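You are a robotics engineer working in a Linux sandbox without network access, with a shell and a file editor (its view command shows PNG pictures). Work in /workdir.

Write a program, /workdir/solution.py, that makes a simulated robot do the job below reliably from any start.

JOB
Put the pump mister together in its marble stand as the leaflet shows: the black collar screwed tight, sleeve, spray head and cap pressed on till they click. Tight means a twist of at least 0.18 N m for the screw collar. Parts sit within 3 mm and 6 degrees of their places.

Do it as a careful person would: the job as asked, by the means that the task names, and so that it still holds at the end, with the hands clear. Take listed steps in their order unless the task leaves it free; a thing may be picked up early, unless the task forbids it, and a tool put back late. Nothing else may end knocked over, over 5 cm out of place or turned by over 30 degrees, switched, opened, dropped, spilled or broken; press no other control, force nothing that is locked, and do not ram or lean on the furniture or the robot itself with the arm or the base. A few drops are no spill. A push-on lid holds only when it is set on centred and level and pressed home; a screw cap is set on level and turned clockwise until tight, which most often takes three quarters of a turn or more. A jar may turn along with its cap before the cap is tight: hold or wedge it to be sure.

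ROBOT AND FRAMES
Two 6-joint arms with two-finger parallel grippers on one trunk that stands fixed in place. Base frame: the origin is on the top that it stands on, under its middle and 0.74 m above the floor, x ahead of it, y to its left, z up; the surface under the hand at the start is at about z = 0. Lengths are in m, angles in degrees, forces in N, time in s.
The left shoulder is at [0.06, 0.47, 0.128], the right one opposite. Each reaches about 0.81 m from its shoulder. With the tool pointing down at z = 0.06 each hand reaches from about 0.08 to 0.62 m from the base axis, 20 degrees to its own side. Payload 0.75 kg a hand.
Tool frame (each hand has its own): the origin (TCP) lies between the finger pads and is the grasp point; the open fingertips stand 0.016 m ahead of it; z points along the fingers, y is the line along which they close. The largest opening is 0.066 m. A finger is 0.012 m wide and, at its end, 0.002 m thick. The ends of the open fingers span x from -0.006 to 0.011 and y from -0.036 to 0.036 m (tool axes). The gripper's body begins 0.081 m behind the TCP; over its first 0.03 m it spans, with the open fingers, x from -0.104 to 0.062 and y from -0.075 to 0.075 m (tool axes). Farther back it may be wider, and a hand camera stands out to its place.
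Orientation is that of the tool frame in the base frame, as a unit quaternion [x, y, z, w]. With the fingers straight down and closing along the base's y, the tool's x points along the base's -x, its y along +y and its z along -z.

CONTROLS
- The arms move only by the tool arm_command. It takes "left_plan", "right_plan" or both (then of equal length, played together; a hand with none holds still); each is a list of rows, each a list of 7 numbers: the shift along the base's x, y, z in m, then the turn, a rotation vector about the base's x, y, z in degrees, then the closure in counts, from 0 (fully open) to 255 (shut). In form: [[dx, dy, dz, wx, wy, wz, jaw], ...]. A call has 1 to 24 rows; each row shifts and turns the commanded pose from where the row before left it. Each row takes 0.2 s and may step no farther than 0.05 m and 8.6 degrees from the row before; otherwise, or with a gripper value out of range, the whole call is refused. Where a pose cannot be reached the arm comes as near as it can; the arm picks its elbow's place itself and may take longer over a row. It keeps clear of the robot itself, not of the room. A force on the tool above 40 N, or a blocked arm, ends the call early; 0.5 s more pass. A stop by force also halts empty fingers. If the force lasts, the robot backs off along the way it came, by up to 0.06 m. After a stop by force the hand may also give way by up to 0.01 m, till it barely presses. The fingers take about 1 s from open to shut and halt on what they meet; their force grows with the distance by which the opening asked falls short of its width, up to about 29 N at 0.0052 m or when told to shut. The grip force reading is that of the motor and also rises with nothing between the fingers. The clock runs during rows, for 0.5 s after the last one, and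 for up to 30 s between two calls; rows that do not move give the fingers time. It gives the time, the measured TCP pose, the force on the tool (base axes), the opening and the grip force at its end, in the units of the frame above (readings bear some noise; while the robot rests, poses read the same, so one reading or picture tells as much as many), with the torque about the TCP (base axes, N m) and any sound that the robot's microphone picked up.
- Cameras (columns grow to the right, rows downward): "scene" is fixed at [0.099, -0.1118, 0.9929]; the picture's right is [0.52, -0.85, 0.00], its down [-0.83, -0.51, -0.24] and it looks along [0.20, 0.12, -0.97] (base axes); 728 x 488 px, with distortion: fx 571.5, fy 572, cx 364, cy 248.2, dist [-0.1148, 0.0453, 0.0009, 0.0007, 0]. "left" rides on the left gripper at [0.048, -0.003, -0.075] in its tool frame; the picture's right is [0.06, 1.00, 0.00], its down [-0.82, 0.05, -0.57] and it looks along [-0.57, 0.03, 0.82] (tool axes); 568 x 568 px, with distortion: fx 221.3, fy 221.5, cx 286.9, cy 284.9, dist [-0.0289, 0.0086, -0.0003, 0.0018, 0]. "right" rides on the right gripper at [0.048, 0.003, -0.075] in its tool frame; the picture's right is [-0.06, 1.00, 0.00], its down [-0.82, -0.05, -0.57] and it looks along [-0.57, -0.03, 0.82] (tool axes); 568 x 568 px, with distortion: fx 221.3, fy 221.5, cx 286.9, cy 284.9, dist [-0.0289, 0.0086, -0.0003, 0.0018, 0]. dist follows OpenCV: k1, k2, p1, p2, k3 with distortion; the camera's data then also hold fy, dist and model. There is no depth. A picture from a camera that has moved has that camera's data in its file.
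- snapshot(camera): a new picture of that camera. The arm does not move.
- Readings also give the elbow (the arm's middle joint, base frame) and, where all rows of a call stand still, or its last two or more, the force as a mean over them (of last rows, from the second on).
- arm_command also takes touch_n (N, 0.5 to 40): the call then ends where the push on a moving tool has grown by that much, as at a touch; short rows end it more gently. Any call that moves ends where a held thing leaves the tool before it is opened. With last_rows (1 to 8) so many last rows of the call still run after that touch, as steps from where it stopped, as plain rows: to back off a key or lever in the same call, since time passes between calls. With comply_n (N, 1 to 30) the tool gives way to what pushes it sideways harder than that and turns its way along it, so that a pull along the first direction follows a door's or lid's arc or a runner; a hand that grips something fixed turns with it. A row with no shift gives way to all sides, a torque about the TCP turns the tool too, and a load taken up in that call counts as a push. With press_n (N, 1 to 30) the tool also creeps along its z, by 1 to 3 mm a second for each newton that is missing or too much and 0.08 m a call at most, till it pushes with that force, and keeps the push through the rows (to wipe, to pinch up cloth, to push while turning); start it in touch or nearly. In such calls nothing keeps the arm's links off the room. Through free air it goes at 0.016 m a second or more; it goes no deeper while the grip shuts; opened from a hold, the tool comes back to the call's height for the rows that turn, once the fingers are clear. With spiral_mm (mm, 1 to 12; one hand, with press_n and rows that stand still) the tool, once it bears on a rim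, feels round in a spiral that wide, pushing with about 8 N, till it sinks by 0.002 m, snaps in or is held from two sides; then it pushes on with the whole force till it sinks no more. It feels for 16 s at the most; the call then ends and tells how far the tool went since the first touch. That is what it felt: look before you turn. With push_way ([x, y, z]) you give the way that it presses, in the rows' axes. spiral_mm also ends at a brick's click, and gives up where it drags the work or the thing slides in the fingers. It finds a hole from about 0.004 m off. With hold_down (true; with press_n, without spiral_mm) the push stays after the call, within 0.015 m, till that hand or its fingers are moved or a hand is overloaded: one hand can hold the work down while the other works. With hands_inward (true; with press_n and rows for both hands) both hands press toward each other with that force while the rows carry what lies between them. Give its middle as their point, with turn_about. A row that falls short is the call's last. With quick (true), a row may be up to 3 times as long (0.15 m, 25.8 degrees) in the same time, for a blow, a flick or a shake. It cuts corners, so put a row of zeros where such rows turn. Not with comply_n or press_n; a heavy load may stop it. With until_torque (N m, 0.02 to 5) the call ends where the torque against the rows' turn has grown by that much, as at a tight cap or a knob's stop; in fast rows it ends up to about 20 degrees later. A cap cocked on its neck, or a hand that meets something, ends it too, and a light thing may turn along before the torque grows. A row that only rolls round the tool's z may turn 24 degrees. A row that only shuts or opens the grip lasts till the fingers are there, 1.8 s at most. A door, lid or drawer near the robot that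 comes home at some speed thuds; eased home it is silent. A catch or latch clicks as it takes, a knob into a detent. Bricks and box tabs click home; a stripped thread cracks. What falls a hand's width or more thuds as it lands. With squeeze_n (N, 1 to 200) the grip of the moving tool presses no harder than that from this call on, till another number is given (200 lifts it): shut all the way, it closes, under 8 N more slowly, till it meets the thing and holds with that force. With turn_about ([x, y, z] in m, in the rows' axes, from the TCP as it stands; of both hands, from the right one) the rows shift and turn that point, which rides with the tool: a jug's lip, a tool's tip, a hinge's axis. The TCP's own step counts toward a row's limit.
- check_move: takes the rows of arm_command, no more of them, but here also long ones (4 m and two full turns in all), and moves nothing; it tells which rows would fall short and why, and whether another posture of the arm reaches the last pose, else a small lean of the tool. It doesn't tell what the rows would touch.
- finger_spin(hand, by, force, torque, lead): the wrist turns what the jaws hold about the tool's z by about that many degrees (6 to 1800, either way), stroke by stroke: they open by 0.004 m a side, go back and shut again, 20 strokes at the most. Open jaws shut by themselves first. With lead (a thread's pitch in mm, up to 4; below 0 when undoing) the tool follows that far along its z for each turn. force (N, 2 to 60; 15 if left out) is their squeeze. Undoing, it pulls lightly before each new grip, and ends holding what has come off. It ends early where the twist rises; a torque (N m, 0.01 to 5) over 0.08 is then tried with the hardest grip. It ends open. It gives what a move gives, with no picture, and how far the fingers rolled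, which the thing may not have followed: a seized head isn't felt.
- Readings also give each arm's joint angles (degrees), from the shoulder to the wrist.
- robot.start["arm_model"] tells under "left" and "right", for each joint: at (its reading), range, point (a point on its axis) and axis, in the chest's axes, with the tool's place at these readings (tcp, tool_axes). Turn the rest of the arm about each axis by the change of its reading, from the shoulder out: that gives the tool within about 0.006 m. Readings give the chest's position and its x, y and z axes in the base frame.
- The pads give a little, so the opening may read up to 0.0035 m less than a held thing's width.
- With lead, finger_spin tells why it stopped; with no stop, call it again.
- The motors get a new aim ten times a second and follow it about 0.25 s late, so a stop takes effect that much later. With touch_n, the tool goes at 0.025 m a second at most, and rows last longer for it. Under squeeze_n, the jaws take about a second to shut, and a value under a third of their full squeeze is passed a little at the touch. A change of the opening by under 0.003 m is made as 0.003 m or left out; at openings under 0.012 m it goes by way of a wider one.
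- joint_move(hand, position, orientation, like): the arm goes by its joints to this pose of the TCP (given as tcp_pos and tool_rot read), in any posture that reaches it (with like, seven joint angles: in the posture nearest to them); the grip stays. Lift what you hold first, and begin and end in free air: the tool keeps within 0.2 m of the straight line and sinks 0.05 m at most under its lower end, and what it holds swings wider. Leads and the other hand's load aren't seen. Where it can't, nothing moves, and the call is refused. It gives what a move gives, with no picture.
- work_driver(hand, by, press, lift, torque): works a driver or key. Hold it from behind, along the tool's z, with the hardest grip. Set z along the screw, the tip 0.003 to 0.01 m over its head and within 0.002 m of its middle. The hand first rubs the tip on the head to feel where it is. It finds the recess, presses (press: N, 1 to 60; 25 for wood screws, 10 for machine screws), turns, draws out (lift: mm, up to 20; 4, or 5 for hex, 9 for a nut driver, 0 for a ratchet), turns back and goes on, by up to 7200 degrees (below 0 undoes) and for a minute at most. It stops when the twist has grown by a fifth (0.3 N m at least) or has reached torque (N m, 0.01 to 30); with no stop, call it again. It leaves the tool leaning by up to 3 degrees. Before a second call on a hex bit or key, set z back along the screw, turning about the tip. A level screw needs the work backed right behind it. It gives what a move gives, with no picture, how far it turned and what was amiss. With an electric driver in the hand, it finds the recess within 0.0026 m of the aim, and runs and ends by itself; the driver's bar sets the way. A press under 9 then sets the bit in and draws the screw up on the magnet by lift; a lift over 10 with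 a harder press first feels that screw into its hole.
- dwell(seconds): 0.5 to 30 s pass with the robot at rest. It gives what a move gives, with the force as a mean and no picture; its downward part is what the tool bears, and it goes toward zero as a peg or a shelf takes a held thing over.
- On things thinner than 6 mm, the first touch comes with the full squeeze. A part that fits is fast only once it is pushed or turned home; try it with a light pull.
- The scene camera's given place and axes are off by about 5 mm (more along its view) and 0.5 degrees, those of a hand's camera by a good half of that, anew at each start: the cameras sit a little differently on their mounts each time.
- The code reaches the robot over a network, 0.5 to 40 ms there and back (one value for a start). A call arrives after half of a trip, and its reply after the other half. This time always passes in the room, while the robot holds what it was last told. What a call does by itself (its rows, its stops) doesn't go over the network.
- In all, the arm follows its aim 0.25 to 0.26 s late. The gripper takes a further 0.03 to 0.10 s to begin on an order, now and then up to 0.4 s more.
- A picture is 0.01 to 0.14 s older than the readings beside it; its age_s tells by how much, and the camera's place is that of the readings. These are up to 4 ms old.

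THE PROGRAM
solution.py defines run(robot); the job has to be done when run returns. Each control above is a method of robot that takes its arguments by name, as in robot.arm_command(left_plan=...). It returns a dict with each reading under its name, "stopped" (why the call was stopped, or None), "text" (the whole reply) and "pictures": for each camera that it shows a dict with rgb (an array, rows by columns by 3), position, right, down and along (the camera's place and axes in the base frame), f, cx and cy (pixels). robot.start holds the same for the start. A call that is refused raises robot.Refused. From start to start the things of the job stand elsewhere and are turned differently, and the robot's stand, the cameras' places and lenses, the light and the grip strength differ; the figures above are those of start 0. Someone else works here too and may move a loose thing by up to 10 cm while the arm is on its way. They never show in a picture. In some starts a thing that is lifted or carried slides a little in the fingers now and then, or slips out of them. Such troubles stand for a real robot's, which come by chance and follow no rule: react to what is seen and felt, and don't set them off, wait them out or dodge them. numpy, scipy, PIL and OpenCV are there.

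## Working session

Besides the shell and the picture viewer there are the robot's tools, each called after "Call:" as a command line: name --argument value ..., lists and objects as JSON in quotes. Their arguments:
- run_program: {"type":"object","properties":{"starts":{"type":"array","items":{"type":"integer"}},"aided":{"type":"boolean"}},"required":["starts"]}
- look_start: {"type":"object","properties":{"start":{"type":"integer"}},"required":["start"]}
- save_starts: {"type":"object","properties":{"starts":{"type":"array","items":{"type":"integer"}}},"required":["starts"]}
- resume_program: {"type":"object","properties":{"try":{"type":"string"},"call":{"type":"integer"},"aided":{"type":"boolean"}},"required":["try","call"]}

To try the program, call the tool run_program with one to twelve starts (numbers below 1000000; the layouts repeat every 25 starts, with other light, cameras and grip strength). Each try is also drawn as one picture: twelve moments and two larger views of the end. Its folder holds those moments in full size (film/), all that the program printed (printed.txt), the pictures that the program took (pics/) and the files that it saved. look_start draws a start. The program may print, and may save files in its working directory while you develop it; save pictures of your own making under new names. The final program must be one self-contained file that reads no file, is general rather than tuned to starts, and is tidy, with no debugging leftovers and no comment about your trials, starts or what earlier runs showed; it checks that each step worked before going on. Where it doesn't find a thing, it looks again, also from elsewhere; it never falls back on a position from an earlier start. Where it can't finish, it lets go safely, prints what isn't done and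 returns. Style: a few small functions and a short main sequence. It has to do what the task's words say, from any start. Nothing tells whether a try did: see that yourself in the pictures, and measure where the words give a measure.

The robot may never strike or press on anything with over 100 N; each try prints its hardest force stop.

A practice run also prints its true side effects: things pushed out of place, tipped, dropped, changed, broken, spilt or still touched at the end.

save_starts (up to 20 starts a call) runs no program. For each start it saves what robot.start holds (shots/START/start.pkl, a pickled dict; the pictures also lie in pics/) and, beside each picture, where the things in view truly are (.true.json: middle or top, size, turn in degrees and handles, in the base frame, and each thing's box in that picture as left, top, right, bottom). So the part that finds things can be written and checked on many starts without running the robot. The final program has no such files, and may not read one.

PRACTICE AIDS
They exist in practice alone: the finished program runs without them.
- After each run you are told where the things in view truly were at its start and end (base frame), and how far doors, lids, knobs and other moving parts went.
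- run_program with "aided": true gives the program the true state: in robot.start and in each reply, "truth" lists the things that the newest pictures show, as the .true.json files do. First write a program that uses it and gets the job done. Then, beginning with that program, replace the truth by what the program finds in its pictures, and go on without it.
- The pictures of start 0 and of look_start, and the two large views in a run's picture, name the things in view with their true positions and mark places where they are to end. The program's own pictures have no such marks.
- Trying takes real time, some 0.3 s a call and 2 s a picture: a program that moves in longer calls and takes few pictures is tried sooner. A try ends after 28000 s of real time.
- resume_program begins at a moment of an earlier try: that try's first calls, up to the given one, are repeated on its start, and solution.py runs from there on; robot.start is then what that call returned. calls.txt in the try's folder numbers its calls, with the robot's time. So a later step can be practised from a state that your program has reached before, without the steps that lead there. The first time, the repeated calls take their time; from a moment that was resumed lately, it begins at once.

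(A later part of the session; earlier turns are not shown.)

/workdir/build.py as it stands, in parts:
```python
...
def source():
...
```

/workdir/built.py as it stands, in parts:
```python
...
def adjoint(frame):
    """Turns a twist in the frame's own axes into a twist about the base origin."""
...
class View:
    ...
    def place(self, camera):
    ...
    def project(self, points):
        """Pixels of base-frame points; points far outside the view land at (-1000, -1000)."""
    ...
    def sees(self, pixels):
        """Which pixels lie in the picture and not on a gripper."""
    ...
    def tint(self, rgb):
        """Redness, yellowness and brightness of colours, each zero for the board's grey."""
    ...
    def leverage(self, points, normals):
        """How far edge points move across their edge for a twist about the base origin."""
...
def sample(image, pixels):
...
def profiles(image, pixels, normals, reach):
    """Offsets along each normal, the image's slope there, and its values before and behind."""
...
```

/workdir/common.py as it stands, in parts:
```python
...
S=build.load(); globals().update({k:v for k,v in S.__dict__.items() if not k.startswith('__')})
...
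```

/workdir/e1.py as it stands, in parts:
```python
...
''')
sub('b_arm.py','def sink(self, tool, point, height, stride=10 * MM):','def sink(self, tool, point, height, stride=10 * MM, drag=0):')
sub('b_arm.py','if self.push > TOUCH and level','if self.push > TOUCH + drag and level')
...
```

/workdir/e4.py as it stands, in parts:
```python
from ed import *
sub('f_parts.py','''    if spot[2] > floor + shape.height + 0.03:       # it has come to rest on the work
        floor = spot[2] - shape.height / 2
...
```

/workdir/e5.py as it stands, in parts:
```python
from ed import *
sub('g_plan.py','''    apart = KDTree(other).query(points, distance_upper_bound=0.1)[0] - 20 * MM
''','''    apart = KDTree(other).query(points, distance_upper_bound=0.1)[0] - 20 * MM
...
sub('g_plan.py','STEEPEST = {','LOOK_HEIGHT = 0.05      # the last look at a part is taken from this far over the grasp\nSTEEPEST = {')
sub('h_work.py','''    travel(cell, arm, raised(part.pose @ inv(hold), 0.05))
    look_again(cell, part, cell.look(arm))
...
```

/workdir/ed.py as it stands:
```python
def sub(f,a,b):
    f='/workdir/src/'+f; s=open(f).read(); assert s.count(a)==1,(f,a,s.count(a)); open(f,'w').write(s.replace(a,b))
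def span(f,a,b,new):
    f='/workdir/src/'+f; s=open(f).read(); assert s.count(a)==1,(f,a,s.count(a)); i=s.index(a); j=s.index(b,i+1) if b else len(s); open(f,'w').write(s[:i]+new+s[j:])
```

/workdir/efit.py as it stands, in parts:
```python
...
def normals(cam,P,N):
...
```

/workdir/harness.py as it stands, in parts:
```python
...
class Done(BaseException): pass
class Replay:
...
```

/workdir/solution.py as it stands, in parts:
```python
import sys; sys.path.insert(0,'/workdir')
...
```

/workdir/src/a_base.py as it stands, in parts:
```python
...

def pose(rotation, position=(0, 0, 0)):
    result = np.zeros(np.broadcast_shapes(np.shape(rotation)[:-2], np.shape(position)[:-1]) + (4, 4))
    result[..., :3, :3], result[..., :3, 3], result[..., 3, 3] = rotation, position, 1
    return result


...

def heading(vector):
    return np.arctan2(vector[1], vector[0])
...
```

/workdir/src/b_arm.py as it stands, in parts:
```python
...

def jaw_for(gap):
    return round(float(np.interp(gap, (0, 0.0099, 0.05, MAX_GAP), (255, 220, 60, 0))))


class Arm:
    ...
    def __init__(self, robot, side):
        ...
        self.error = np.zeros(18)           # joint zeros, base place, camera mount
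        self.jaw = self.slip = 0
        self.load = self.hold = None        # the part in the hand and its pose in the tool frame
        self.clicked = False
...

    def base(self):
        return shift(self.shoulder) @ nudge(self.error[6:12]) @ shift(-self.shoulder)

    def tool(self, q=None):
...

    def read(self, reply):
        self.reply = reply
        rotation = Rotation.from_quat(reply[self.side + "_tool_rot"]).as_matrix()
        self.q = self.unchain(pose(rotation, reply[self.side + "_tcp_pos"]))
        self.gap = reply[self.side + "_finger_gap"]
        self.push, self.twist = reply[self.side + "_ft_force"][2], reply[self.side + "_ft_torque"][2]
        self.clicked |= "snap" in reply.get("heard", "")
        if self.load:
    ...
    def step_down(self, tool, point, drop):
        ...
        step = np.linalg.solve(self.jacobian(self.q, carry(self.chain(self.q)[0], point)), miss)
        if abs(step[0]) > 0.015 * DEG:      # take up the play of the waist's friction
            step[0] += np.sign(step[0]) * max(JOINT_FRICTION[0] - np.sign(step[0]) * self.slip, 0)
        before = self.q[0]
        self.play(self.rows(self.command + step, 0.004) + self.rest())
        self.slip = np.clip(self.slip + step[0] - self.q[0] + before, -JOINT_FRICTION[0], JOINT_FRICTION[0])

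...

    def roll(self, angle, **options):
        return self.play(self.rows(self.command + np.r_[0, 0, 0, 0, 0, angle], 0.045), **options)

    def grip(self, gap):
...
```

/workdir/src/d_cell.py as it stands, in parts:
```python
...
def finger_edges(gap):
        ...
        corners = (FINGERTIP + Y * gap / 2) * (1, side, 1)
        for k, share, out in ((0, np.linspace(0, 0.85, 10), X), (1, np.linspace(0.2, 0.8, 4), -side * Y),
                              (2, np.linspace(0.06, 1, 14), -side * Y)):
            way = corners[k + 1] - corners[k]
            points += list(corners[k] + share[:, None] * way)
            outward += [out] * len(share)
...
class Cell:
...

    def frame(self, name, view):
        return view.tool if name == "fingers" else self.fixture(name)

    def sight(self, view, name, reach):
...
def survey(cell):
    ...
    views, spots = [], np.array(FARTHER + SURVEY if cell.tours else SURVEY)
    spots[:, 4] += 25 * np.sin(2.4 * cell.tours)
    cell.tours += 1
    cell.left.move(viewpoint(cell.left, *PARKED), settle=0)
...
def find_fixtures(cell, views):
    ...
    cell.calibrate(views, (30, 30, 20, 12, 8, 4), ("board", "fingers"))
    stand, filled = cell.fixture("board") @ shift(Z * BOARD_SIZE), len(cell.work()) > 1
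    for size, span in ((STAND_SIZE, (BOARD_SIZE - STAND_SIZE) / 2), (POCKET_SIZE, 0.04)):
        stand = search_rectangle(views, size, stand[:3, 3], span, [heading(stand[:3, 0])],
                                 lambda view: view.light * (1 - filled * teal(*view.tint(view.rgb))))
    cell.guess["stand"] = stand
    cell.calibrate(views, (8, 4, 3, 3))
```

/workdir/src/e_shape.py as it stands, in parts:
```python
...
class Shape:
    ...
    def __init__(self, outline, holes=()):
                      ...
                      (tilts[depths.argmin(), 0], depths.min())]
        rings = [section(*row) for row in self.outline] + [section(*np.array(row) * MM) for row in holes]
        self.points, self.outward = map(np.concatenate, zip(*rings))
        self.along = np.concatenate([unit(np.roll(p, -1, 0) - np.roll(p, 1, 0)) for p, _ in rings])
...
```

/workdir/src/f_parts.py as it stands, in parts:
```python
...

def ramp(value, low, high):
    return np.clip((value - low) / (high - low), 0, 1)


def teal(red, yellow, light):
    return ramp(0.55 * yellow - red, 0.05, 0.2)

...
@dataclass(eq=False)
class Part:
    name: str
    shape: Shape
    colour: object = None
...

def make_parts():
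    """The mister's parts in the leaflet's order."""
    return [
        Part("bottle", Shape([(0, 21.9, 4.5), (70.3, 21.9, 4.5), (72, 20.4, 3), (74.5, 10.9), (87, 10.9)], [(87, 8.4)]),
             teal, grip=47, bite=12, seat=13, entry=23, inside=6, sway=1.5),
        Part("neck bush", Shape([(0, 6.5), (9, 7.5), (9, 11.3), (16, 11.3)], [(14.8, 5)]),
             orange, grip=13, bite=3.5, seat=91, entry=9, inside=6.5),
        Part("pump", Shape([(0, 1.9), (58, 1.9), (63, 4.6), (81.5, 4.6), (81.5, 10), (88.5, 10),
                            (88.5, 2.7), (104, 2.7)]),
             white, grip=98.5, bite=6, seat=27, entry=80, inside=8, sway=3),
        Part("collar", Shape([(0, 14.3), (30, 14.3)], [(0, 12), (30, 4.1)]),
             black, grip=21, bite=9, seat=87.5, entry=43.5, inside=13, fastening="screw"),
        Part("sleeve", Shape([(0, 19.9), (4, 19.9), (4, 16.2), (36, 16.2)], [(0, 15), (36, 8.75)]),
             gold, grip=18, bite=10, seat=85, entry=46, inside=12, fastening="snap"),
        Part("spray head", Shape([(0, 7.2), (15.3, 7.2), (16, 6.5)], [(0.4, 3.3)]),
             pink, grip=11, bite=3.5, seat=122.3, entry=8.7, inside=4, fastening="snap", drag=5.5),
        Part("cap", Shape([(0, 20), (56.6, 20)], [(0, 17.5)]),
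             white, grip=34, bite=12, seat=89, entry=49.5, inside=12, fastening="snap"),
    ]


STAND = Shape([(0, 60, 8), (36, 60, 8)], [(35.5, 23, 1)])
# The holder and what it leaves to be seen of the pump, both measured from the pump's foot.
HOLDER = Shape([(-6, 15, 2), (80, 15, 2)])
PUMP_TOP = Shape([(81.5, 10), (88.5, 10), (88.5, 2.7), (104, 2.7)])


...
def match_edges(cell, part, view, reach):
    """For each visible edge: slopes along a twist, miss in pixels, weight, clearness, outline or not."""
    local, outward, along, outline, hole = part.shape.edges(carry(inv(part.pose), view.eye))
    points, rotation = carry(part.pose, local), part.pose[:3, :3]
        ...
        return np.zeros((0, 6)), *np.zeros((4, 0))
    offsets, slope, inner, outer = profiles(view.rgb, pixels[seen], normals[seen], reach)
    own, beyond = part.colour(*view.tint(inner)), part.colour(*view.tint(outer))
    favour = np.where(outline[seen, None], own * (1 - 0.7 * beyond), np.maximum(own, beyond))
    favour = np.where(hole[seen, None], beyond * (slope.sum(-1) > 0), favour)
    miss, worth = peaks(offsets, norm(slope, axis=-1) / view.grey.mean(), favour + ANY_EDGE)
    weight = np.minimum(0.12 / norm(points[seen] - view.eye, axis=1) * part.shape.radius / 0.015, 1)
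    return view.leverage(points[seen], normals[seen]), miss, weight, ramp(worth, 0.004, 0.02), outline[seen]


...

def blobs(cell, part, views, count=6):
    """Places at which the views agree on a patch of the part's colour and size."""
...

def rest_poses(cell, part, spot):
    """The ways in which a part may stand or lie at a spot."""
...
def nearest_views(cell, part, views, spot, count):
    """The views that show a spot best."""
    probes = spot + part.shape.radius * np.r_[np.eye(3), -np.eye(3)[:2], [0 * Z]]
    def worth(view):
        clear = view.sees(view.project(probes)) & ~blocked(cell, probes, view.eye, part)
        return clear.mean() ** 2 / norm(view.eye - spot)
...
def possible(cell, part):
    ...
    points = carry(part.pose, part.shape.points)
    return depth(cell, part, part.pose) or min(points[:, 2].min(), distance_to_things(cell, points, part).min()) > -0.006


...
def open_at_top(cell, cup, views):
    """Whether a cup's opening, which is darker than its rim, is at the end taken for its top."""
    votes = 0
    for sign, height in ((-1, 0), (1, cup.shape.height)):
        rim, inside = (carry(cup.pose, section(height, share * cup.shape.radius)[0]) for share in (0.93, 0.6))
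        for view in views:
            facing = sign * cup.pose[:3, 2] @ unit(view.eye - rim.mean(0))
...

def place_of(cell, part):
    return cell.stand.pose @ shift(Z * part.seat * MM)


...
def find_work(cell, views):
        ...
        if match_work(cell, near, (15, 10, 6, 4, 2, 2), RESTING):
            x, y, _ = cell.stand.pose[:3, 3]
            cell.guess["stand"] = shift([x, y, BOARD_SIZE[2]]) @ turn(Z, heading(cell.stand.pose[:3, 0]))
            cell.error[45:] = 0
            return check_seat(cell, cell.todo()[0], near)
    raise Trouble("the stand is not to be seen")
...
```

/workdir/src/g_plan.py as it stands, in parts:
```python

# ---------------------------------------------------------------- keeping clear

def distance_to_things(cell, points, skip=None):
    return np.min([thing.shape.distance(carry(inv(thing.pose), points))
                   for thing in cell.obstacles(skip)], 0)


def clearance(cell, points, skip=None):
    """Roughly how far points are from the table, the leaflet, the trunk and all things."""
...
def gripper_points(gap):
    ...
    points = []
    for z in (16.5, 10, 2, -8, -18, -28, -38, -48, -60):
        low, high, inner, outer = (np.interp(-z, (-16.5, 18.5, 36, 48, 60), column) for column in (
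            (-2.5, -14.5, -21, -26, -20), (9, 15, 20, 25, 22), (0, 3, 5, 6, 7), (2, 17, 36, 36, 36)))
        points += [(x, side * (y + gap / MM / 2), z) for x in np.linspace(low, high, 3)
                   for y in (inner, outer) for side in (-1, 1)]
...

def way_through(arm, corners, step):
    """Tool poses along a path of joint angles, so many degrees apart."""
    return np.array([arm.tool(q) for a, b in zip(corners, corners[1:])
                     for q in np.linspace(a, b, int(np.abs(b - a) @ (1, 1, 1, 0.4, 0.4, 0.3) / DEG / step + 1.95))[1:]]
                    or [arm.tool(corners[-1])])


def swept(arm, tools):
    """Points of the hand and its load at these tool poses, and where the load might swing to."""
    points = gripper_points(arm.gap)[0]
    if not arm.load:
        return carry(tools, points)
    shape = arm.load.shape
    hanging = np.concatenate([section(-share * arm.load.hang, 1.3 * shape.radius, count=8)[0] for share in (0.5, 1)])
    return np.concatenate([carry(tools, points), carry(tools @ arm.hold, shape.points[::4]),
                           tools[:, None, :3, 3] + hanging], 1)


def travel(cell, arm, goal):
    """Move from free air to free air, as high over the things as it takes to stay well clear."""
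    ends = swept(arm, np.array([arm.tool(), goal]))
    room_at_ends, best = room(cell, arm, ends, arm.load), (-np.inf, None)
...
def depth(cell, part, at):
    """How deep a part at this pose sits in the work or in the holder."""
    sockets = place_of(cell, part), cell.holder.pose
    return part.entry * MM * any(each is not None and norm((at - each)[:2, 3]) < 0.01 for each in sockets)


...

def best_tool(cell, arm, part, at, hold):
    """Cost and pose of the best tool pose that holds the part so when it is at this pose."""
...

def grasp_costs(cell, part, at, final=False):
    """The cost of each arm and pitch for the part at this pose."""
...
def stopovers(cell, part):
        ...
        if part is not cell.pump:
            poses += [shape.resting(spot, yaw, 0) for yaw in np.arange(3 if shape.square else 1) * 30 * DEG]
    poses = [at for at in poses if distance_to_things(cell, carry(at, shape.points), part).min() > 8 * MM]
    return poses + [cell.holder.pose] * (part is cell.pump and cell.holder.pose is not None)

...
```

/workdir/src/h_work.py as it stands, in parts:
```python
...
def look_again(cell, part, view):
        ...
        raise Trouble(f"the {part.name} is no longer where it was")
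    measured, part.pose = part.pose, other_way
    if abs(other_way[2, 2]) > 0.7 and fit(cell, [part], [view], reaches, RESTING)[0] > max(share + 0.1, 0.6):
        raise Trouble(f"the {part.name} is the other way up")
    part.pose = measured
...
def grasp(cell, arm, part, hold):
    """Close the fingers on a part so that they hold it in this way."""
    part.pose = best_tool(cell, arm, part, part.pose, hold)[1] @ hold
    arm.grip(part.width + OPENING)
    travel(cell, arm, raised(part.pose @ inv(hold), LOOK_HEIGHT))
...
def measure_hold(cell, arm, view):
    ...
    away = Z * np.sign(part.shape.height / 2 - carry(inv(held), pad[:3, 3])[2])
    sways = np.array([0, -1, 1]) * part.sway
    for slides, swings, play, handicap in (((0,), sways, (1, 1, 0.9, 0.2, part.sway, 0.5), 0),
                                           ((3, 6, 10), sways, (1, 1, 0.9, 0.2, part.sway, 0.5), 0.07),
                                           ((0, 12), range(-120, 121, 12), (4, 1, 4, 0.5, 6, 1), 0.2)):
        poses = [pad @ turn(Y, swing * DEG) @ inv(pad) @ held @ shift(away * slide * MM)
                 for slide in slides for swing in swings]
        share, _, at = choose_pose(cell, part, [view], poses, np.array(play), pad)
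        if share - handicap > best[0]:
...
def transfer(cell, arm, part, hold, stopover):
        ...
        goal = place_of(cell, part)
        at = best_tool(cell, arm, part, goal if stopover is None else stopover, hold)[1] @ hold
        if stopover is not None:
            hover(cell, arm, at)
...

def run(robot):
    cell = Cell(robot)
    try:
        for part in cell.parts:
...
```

```bash
cd /workdir; python3 - <<'E'
from ed import *
# ---- base
sub('a_base.py','''def pose(rotation, position=(0, 0, 0)):
''','''def pose(rotation, position=(0, 0, 0)):
    """A pose, or a stack of poses, from rotation matrices and positions."""
''')
sub('a_base.py','''    result = np.zeros(np.broadcast_shapes(np.shape(rotation)[:-2], np.shape(position)[:-1]) + (4, 4))
''','''    stack = np.broadcast_shapes(np.shape(rotation)[:-2], np.shape(position)[:-1])
    result = np.zeros(stack + (4, 4))
''')
# ---- arm
sub('b_arm.py','''def jaw_for(gap):
''','''def jaw_for(gap):
    """The closure, in counts, that leaves this gap between the fingers."""
''')
sub('b_arm.py','''        self.jaw = self.slip = 0
''','''        self.jaw = 0
        self.slip = 0                       # how far the waist's aim is ahead of the waist
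''')
sub('b_arm.py','''    def base(self):
''','''    def base(self):
        """How the arm as a whole sits off its nominal place."""
''')
sub('b_arm.py','''    def read(self, reply):
''','''    def read(self, reply):
        """Take in the readings of a reply."""
''')
sub('b_arm.py','''        self.push, self.twist = reply[self.side + "_ft_force"][2], reply[self.side + "_ft_torque"][2]
''','''        self.push = reply[self.side + "_ft_force"][2]
        self.twist = reply[self.side + "_ft_torque"][2]
''')
sub('b_arm.py','''        if abs(step[0]) > 0.015 * DEG:      # take up the play of the waist's friction
            step[0] += np.sign(step[0]) * max(JOINT_FRICTION[0] - np.sign(step[0]) * self.slip, 0)
        before = self.q[0]
''','''        before, play = self.q[0], JOINT_FRICTION[0]
        if abs(step[0]) > 0.015 * DEG:      # take up the play of the waist's friction
            step[0] += np.sign(step[0]) * max(play - np.sign(step[0]) * self.slip, 0)
''')
sub('b_arm.py','''before, -JOINT_FRICTION[0], JOINT_FRICTION[0])''','''before, -play, play)''')
sub('b_arm.py','''    def roll(self, angle, **options):
''','''    def roll(self, angle, **options):
        """Turn the hand about its own axis."""
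''')
# ---- cell
sub('d_cell.py','''        for k, share, out in ((0, np.linspace(0, 0.85, 10), X), (1, np.linspace(0.2, 0.8, 4), -side * Y),
                              (2, np.linspace(0.06, 1, 14), -side * Y)):
''','''        for k, share, out in ((0, np.linspace(0, 0.85, 10), X),
                              (1, np.linspace(0.2, 0.8, 4), -side * Y),
                              (2, np.linspace(0.06, 1, 14), -side * Y)):
''')
sub('d_cell.py','''    def frame(self, name, view):
''','''    def frame(self, name, view):
        """Pose of the board, the stand or the fingers in a view."""
''')
sub('d_cell.py','''    spots[:, 4] += 25 * np.sin(2.4 * cell.tours)
''','''    if cell.tours:      # by now the mister may stand tall
        spots[:, 2] = np.maximum(spots[:, 2], 0.21)
        spots[:, 4] += 25 * np.sin(2.4 * cell.tours)
''')
# ---- shape
sub('e_shape.py','''        rings = [section(*row) for row in self.outline] + [section(*np.array(row) * MM) for row in holes]
''','''        rings = [section(*row) for row in (*self.outline, *np.array(holes) * MM)]
''')
# ---- parts
sub('f_parts.py','''def ramp(value, low, high):
    return np.clip((value - low) / (high - low), 0, 1)


def teal''','''# Each colour gives 0 to 1 for a pixel's tint.
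def teal''')
sub('a_base.py','''def heading(vector):''','''def ramp(value, low, high):
    """0 at low and before, 1 at high and beyond."""
    return np.clip((value - low) / (high - low), 0, 1)


def heading(vector):''')
sub('f_parts.py','''class Part:
''','''class Part:
    """What a part looks like, how it is handled, and what is known of it."""
''')
span('f_parts.py','def make_parts():','STAND = Shape(','''def make_parts():
    """The mister's parts in the leaflet's order."""
    bottle = [(0, 21.9, 4.5), (70.3, 21.9, 4.5), (72, 20.4, 3), (74.5, 10.9), (87, 10.9)]
    bush = [(0, 6.5), (9, 7.5), (9, 11.3), (16, 11.3)]
    pump = [(0, 1.9), (58, 1.9), (63, 4.6), (81.5, 4.6), *PUMP_HEAD]
    sleeve = [(0, 19.9), (4, 19.9), (4, 16.2), (36, 16.2)]
    return [
        Part("bottle", Shape(bottle, [(87, 8.4)]), teal,
             grip=47, bite=12, seat=13, entry=23, inside=6, sway=1.5),
        Part("neck bush", Shape(bush, [(14.8, 5)]), orange,
             grip=13, bite=3.5, seat=91, entry=9, inside=6.5),
        Part("pump", Shape(pump), white,
             grip=98.5, bite=6, seat=27, entry=80, inside=8, sway=3),
        Part("collar", Shape([(0, 14.3), (30, 14.3)], [(0, 12), (30, 4.1)]), black,
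             grip=21, bite=9, seat=87.5, entry=43.5, inside=13, fastening="screw"),
        Part("sleeve", Shape(sleeve, [(0, 15), (36, 8.75)]), gold,
             grip=18, bite=10, seat=85, entry=46, inside=12, fastening="snap"),
        Part("spray head", Shape([(0, 7.2), (15.3, 7.2), (16, 6.5)], [(0.4, 3.3)]), pink,
             grip=11, bite=3.5, seat=122.3, entry=8.7, inside=4, fastening="snap", drag=5.5),
        Part("cap", Shape([(0, 20), (56.6, 20)], [(0, 17.5)]), white,
             grip=34, bite=12, seat=89, entry=49.5, inside=12, fastening="snap"),
    ]


''')
sub('f_parts.py','''PUMP_TOP = Shape([(81.5, 10), (88.5, 10), (88.5, 2.7), (104, 2.7)])
''','''PUMP_HEAD = [(81.5, 10), (88.5, 10), (88.5, 2.7), (104, 2.7)]
PUMP_TOP = Shape(PUMP_HEAD)
''')
sub('f_parts.py','''    """For each visible edge: slopes along a twist, miss in pixels, weight, clearness, outline or not."""
''','''    """For each edge in view: slope along a twist, miss in pixels, weight, clearness, outline."""
''')
sub('f_parts.py','''    offsets, slope, inner, outer = profiles(view.rgb, pixels[seen], normals[seen], reach)
    own, beyond = part.colour(*view.tint(inner)), part.colour(*view.tint(outer))
    favour = np.where(outline[seen, None], own * (1 - 0.7 * beyond), np.maximum(own, beyond))
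''','''    points, normals, outline = points[seen], normals[seen], outline[seen]
    offsets, slope, inner, outer = profiles(view.rgb, pixels[seen], normals, reach)
    own, beyond = part.colour(*view.tint(inner)), part.colour(*view.tint(outer))
    favour = np.where(outline[:, None], own * (1 - 0.7 * beyond), np.maximum(own, beyond))
''')
sub('f_parts.py','''    weight = np.minimum(0.12 / norm(points[seen] - view.eye, axis=1) * part.shape.radius / 0.015, 1)
    return view.leverage(points[seen], normals[seen]), miss, weight, ramp(worth, 0.004, 0.02), outline[seen]
''','''    weight = np.minimum(8 * part.shape.radius / norm(points - view.eye, axis=1), 1)
    return view.leverage(points, normals), miss, weight, ramp(worth, 0.004, 0.02), outline
''')
span('f_parts.py','def blobs(','def rest_poses(','''def colour_vote(part, views, grid):
    """For each point of a grid, the share of the views that show the part's colour there."""
    total, seeing = np.zeros((2,) + grid.shape[:-1])
    for view in views:
        pixels = view.project(grid)
        own = part.colour(*view.tint(view.rgb)).astype(np.float32)
        seen = view.sees(pixels)
        total += seen * sample(own, pixels.reshape(-1, *pixels.shape[2:])).reshape(seen.shape)
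        seeing += seen
    return total / (seeing + 0.5)


def barred(cell, part, grid):
    """Where a part cannot be: behind the board, in the air or inside another thing."""
    behind = carry(inv(cell.fixture("board")), grid)[..., 0] > BOARD_SIZE[0] / 2 + 5 * MM
    top = 0.02 + (2 * part.shape.radius if part is cell.pump else part.shape.outline[-1, 0])
    off_stand = norm((grid - cell.stand.pose[:3, 3])[..., :2], axis=-1) > 0.08
    return behind | (off_stand & (grid[..., 2] > top)) | (clearance(cell, grid, part) < 3 * MM)


def blobs(cell, part, views, count=6):
    """Places at which the views agree on a patch of the part's colour and size."""
    grid = np.mgrid[0.02:0.6:0.005, -0.5:0.42:0.005, 0.008:0.17:0.011].transpose(3, 1, 2, 0)
    vote, blur = colour_vote(part, views, grid), np.array([0, 1, 1]) * part.shape.radius / 0.005
    score = gaussian_filter(vote, blur / 3) - gaussian_filter(vote, 1.5 * blur)
    excluded = barred(cell, part, grid)
    vote[excluded] = score[excluded] = 0
    span = np.clip(0.6 * part.shape.height, 1.2 * part.shape.radius, 2.4 * part.shape.radius)
    for _ in range(count):
        best = np.unravel_index(score.argmax(), score.shape)
        if score[best] < 0.1:
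            break
        spot, mass = grid[best], np.maximum(vote - 0.7 * vote[best], 0)
        for _ in range(3):
            near = norm(grid - spot, axis=-1) < span
            spot = np.average(grid[near], 0, mass[near] + 1e-9)
        yield spot
        score[norm((grid - grid[best])[..., :2], axis=-1) < span + 0.02] = 0


''')
sub('f_parts.py','''[0 * Z]]
    def worth(view):''','''[0 * Z]]

    def worth(view):''')
sub('f_parts.py','''    return depth(cell, part, part.pose) or min(points[:, 2].min(), distance_to_things(cell, points, part).min()) > -0.006
''','''    free = np.minimum(points[:, 2], distance_to_things(cell, points, part)).min()
    return free > -6 * MM or depth(cell, part, part.pose) > 0
''')
sub('f_parts.py','''    votes = 0
    for sign, height in ((-1, 0), (1, cup.shape.height)):
        rim, inside = (carry(cup.pose, section(height, share * cup.shape.radius)[0]) for share in (0.93, 0.6))
''','''    votes, radii = 0, np.array([0.93, 0.6]) * cup.shape.radius
    for sign, height in ((-1, 0), (1, cup.shape.height)):
        rim, inside = (carry(cup.pose, section(height, radius)[0]) for radius in radii)
''')
sub('f_parts.py','''def place_of(cell, part):
''','''def place_of(cell, part):
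    """A part's pose in the finished mister."""
''')
sub('f_parts.py','''            x, y, _ = cell.stand.pose[:3, 3]
            cell.guess["stand"] = shift([x, y, BOARD_SIZE[2]]) @ turn(Z, heading(cell.stand.pose[:3, 0]))
            cell.error[45:] = 0
''','''            (x, y, _), yaw = cell.stand.pose[:3, 3], heading(cell.stand.pose[:3, 0])
            cell.guess["stand"], cell.error[45:] = shift([x, y, BOARD_SIZE[2]]) @ turn(Z, yaw), 0
''')
# ---- plan
span('g_plan.py','def way_through(','def travel(','''def way_through(arm, corners, step):
    """Tool poses along a path of joint angles, so many degrees apart."""
    tools = []
    for start, end in zip(corners, corners[1:]):
        length = np.abs(end - start) @ (1, 1, 1, 0.4, 0.4, 0.3) / DEG
        tools += [arm.tool(q) for q in np.linspace(start, end, int(length / step + 1.95))[1:]]
    return np.array(tools or [arm.tool(corners[-1])])


def swept(arm, tools):
    """Points of the hand and its load at these tool poses, and where the load might swing to."""
    hand, part = carry(tools, gripper_points(arm.gap)[0]), arm.load
    if not part:
        return hand
    hanging = np.concatenate([section(-share * part.hang, 1.3 * part.shape.radius, count=8)[0]
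                              for share in (0.5, 1)])
    return np.concatenate([hand, carry(tools @ arm.hold, part.shape.points[::4]),
                           tools[:, None, :3, 3] + hanging], 1)


''')
sub('g_plan.py','''    sockets = place_of(cell, part), cell.holder.pose
    return part.entry * MM * any(each is not None and norm((at - each)[:2, 3]) < 0.01 for each in sockets)
''','''    sockets = [each for each in (place_of(cell, part), cell.holder.pose) if each is not None]
    return part.entry * MM * any(norm((at - each)[:2, 3]) < 0.01 for each in sockets)
''')
span('g_plan.py','def best_tool(','def grasp_costs(','''def tool_costs(cell, arm, part, tools):
    """How much speaks against each tool pose: things near the hand, a bent wrist, a lean."""
    points, wanted = gripper_points(part.width + OPENING)
    free = (room(cell, arm, carry(tools, points), part) / wanted).min(-1)
    crowded = np.where(free < -0.2, np.inf, 3 * ramp(free, 1.5, 0) ** 2 + 6 * ramp(free, 0.3, -0.2))
    twisted = np.abs(arm.joints(tools)[:, [3, 5]]) @ (0.3, 0.1)
    return crowded + twisted + 1.5 * (1 + tools[:, 2, 2]) + 3 * np.abs(tools[:, 2, 1])


def best_tool(cell, arm, part, at, hold):
    """Cost and pose of the best tool pose that holds the part so when it is at this pose."""
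    count = 4 if part.shape.square else 72
    tools = at @ turn(Z, np.arange(count) * 2 * np.pi / count) @ inv(hold)
    tools = tools[(tools[:, 2, 2] < -0.45) & (np.abs(tools[:, 2, 1]) < 0.32)]
    above = raised(tools, headroom(cell, part, at))
    slack = np.minimum(arm.slack(tools), arm.slack(above)) if len(tools) else np.zeros(0)
    tools, slack = tools[slack > 2 * DEG], slack[slack > 2 * DEG]
    if not len(tools):
        return np.inf, None
    eyes = (raised(tools, LOOK_HEIGHT) @ arm.mount)[:, :3, 3]
    cost = (tool_costs(cell, arm, part, tools) + ramp(slack, 15 * DEG, 0) ** 2
            + 2 * hidden(cell, part, at, eyes))
    return cost.min(), tools[cost.argmin()]


def best_spin(cell, arm, part, at, hold):
    """A part's pose, spun about its own axis to where the arm holds it best."""
    tool = best_tool(cell, arm, part, at, hold)[1]
    if tool is None:
        raise Trouble(f"the {arm.side} hand cannot hold the {part.name} as planned")
    return tool @ hold


''')
sub('g_plan.py','''            poses += [shape.resting(spot, yaw, 0) for yaw in np.arange(3 if shape.square else 1) * 30 * DEG]
    poses = [at for at in poses if distance_to_things(cell, carry(at, shape.points), part).min() > 8 * MM]
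''','''            poses += [shape.resting(spot, 30 * k * DEG, 0) for k in range(3 if shape.square else 1)]
    poses = [at for at in poses
             if distance_to_things(cell, carry(at, shape.points), part).min() > 8 * MM]
''')
# ---- work
sub('h_work.py','''    measured, part.pose = part.pose, other_way
    if abs(other_way[2, 2]) > 0.7 and fit(cell, [part], [view], reaches, RESTING)[0] > max(share + 0.1, 0.6):
''','''    measured, part.pose, standing = part.pose, other_way, abs(other_way[2, 2]) > 0.7
    if standing and fit(cell, [part], [view], reaches, RESTING)[0] > max(share + 0.1, 0.6):
''')
sub('h_work.py','''    part.pose = best_tool(cell, arm, part, part.pose, hold)[1] @ hold
''','''    part.pose = best_spin(cell, arm, part, part.pose, hold)
''')
sub('h_work.py','''        at = best_tool(cell, arm, part, goal if stopover is None else stopover, hold)[1] @ hold
''','''        at = best_spin(cell, arm, part, goal if stopover is None else stopover, hold)
''')
sub('h_work.py','''    sways = np.array([0, -1, 1]) * part.sway
    for slides, swings, play, handicap in (((0,), sways, (1, 1, 0.9, 0.2, part.sway, 0.5), 0),
                                           ((3, 6, 10), sways, (1, 1, 0.9, 0.2, part.sway, 0.5), 0.07),
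                                           ((0, 12), range(-120, 121, 12), (4, 1, 4, 0.5, 6, 1), 0.2)):
''','''    sways, swung = np.array([0, -1, 1]) * part.sway, np.arange(-120, 121, 12)
    firm, loose = np.array([(1, 1, 0.9, 0.2, part.sway, 0.5), (4, 1, 4, 0.5, 6, 1)])
    for slides, swings, play, handicap in (((0,), sways, firm, 0), ((3, 6, 10), sways, firm, 0.07),
                                           ((0, 12), swung, loose, 0.2)):
''')
sub('h_work.py',"poses, np.array(play), pad)","poses, play, pad)")
sub('h_work.py','''def run(robot):
''','''def run(robot):
    """Fit the parts in the leaflet's order, then take the hands clear."""
''')
E
python3 -c "import tracer"; awk 'length>100 {print FILENAME":"FNR": "length": "$0}' src/*.py; OMP_NUM_THREADS=1 python3 t44.py > /tmp/plan_after2.txt 2>&1; diff /tmp/plan_after.txt /tmp/plan_after2.txt | head
```

```text
src/d_cell.py:99: 102:         slope[:, first:first + 18] = np.c_[twists, adjoint(shift(arm.shoulder)), adjoint(view.camera)]
src/d_cell.py:247: 101:                                  lambda view: view.light * (1 - filled * teal(*view.tint(view.rgb))))
src/e_shape.py:47: 102:         return np.maximum(norm(beyond, axis=-1) - corner, np.maximum(heights[0] - z, z - heights[-1]))
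src/e_shape.py:54: 104:         return (self.distance(starts[:, None] + lengths[..., None] * rays[:, None]) < -0.15 * MM).any(1)
src/f_parts.py:345: 103:         near = nearest_views(cell, cell.stand, views, cell.fixture("stand")[:3, 3] + Z * STAND_SIZE, 6)
src/g_plan.py:25: 101:             (-2.5, -14.5, -21, -26, -20), (9, 15, 20, 25, 22), (0, 3, 5, 6, 7), (2, 17, 36, 36, 36)))
src/g_plan.py:41: 102:         apart = np.minimum(apart, norm(points - carry(cell.pump.pose, Z * 96 * MM), axis=-1) - 9 * MM)
```

```bash
cd /workdir; python3 - <<'E'
from ed import *
sub('d_cell.py','''        slope[:, first:first + 18] = np.c_[twists, adjoint(shift(arm.shoulder)), adjoint(view.camera)]
''','''        slope[:, first:first + 18] = np.c_[twists, adjoint(shift(arm.shoulder)),
                                           adjoint(view.camera)]
''')
sub('d_cell.py','''    stand, filled = cell.fixture("board") @ shift(Z * BOARD_SIZE), len(cell.work()) > 1
    for size, span in ((STAND_SIZE, (BOARD_SIZE - STAND_SIZE) / 2), (POCKET_SIZE, 0.04)):
        stand = search_rectangle(views, size, stand[:3, 3], span, [heading(stand[:3, 0])],
                                 lambda view: view.light * (1 - filled * teal(*view.tint(view.rgb))))
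''','''    stand, filled = cell.fixture("board") @ shift(Z * BOARD_SIZE), len(cell.work()) > 1

    def light(view):    # a bottle in the pocket counts as dark
        return view.light * (1 - filled * teal(*view.tint(view.rgb)))
    for size, span in ((STAND_SIZE, (BOARD_SIZE - STAND_SIZE) / 2), (POCKET_SIZE, 0.04)):
        stand = search_rectangle(views, size, stand[:3, 3], span, [heading(stand[:3, 0])], light)
''')
sub('e_shape.py','''        return np.maximum(norm(beyond, axis=-1) - corner, np.maximum(heights[0] - z, z - heights[-1]))
''','''        return np.maximum.reduce([norm(beyond, axis=-1) - corner, heights[0] - z, z - heights[-1]])
''')
sub('e_shape.py','''        return (self.distance(starts[:, None] + lengths[..., None] * rays[:, None]) < -0.15 * MM).any(1)
''','''        probes = starts[:, None] + lengths[..., None] * rays[:, None]
        return (self.distance(probes) < -0.15 * MM).any(1)
''')
sub('f_parts.py','''        near = nearest_views(cell, cell.stand, views, cell.fixture("stand")[:3, 3] + Z * STAND_SIZE, 6)
''','''        pocket = carry(cell.fixture("stand"), Z * STAND_SIZE)
        near = nearest_views(cell, cell.stand, views, pocket, 6)
''')
sub('g_plan.py','''    for z in (16.5, 10, 2, -8, -18, -28, -38, -48, -60):
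        low, high, inner, outer = (np.interp(-z, (-16.5, 18.5, 36, 48, 60), column) for column in (
            (-2.5, -14.5, -21, -26, -20), (9, 15, 20, 25, 22), (0, 3, 5, 6, 7), (2, 17, 36, 36, 36)))
''','''    for z in (16.5, 10, 2, -8, -18, -28, -38, -48, -60):
        low, high, inner, outer = (np.interp(z, FINGER[:, 0], column) for column in FINGER.T[1:])
''')
sub('g_plan.py','''# ---------------------------------------------------------------- keeping clear

''','''# ---------------------------------------------------------------- keeping clear

# Sections of a finger in mm: z, least and greatest x, least and greatest y from the pad outward.
FINGER = np.array([(-60, -20, 22, 7, 36), (-48, -26, 25, 6, 36), (-36, -21, 20, 5, 36),
                   (-18.5, -14.5, 15, 3, 17), (16.5, -2.5, 9, 0, 2)])


''')
sub('g_plan.py','''        apart = np.minimum(apart, norm(points - carry(cell.pump.pose, Z * 96 * MM), axis=-1) - 9 * MM)
''','''        stem = carry(cell.pump.pose, Z * 96 * MM)
        apart = np.minimum(apart, norm(points - stem, axis=-1) - 9 * MM)
''')
E
python3 -c "import tracer"; awk 'length>100' src/*.py
cat > t50.py <<'E'
from common import *
run=sys.argv[1]; R=harness.Replay('/workdir/runs/'+run); worst=[0]
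class Cmp:
    Refused=R.Refused; start=R.start
    def __getattr__(s,name):
        def call(**kw):
            r=getattr(R,name)(**kw); k=R.all[R.i][1]
            for key in kw:
                if 'plan' in key:
                    a,b=np.array(kw[key]),np.array(k[key])
                    d=np.abs(a-b).max() if a.shape==b.shape else 99
                    worst[0]=max(worst[0],d)
                    if d>1e-3: raise harness.Done(f'differs at {R.i} by {d}')
            return r
        return call
try: S.run(Cmp()); print(run,'same to the end',R.i,worst)
except harness.Done as e: print(run,e,worst)
E
export OMP_NUM_THREADS=1; python3 t50.py 036_start32 & python3 t50.py 036_start36; wait
```

```text
Not done: nothing
036_start32 same to the end 385 [np.float64(2.195473546018345e-09)]
Not done: nothing
036_start36 same to the end 424 [np.float64(2.7435122146313162e-08)]
```

```bash
cd /workdir; python3 -c "import build; open('solution.py','w').write(build.source())"; cp -r src old/src_037; wc solution.py; grep -n -i -E "open\(|pickle|truth|/workdir|debug|trial|start [0-9]" solution.py; python3 -c "import ast;ast.parse(open('solution.py').read())"
```

```text
 1583  9638 73980 solution.py
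964:        trials = [(0, -np.inf, None)]
968:                trials.append((share, evidence, part.pose))
969:        trials.sort(key=lambda trial: -trial[1])
970:        poses = [trial[2] for trial in trials[:-1][:3]]
971:    part.pose = trials[0][2]
972:    return trials[0]
983:                           key=lambda trial: trial[0])
```

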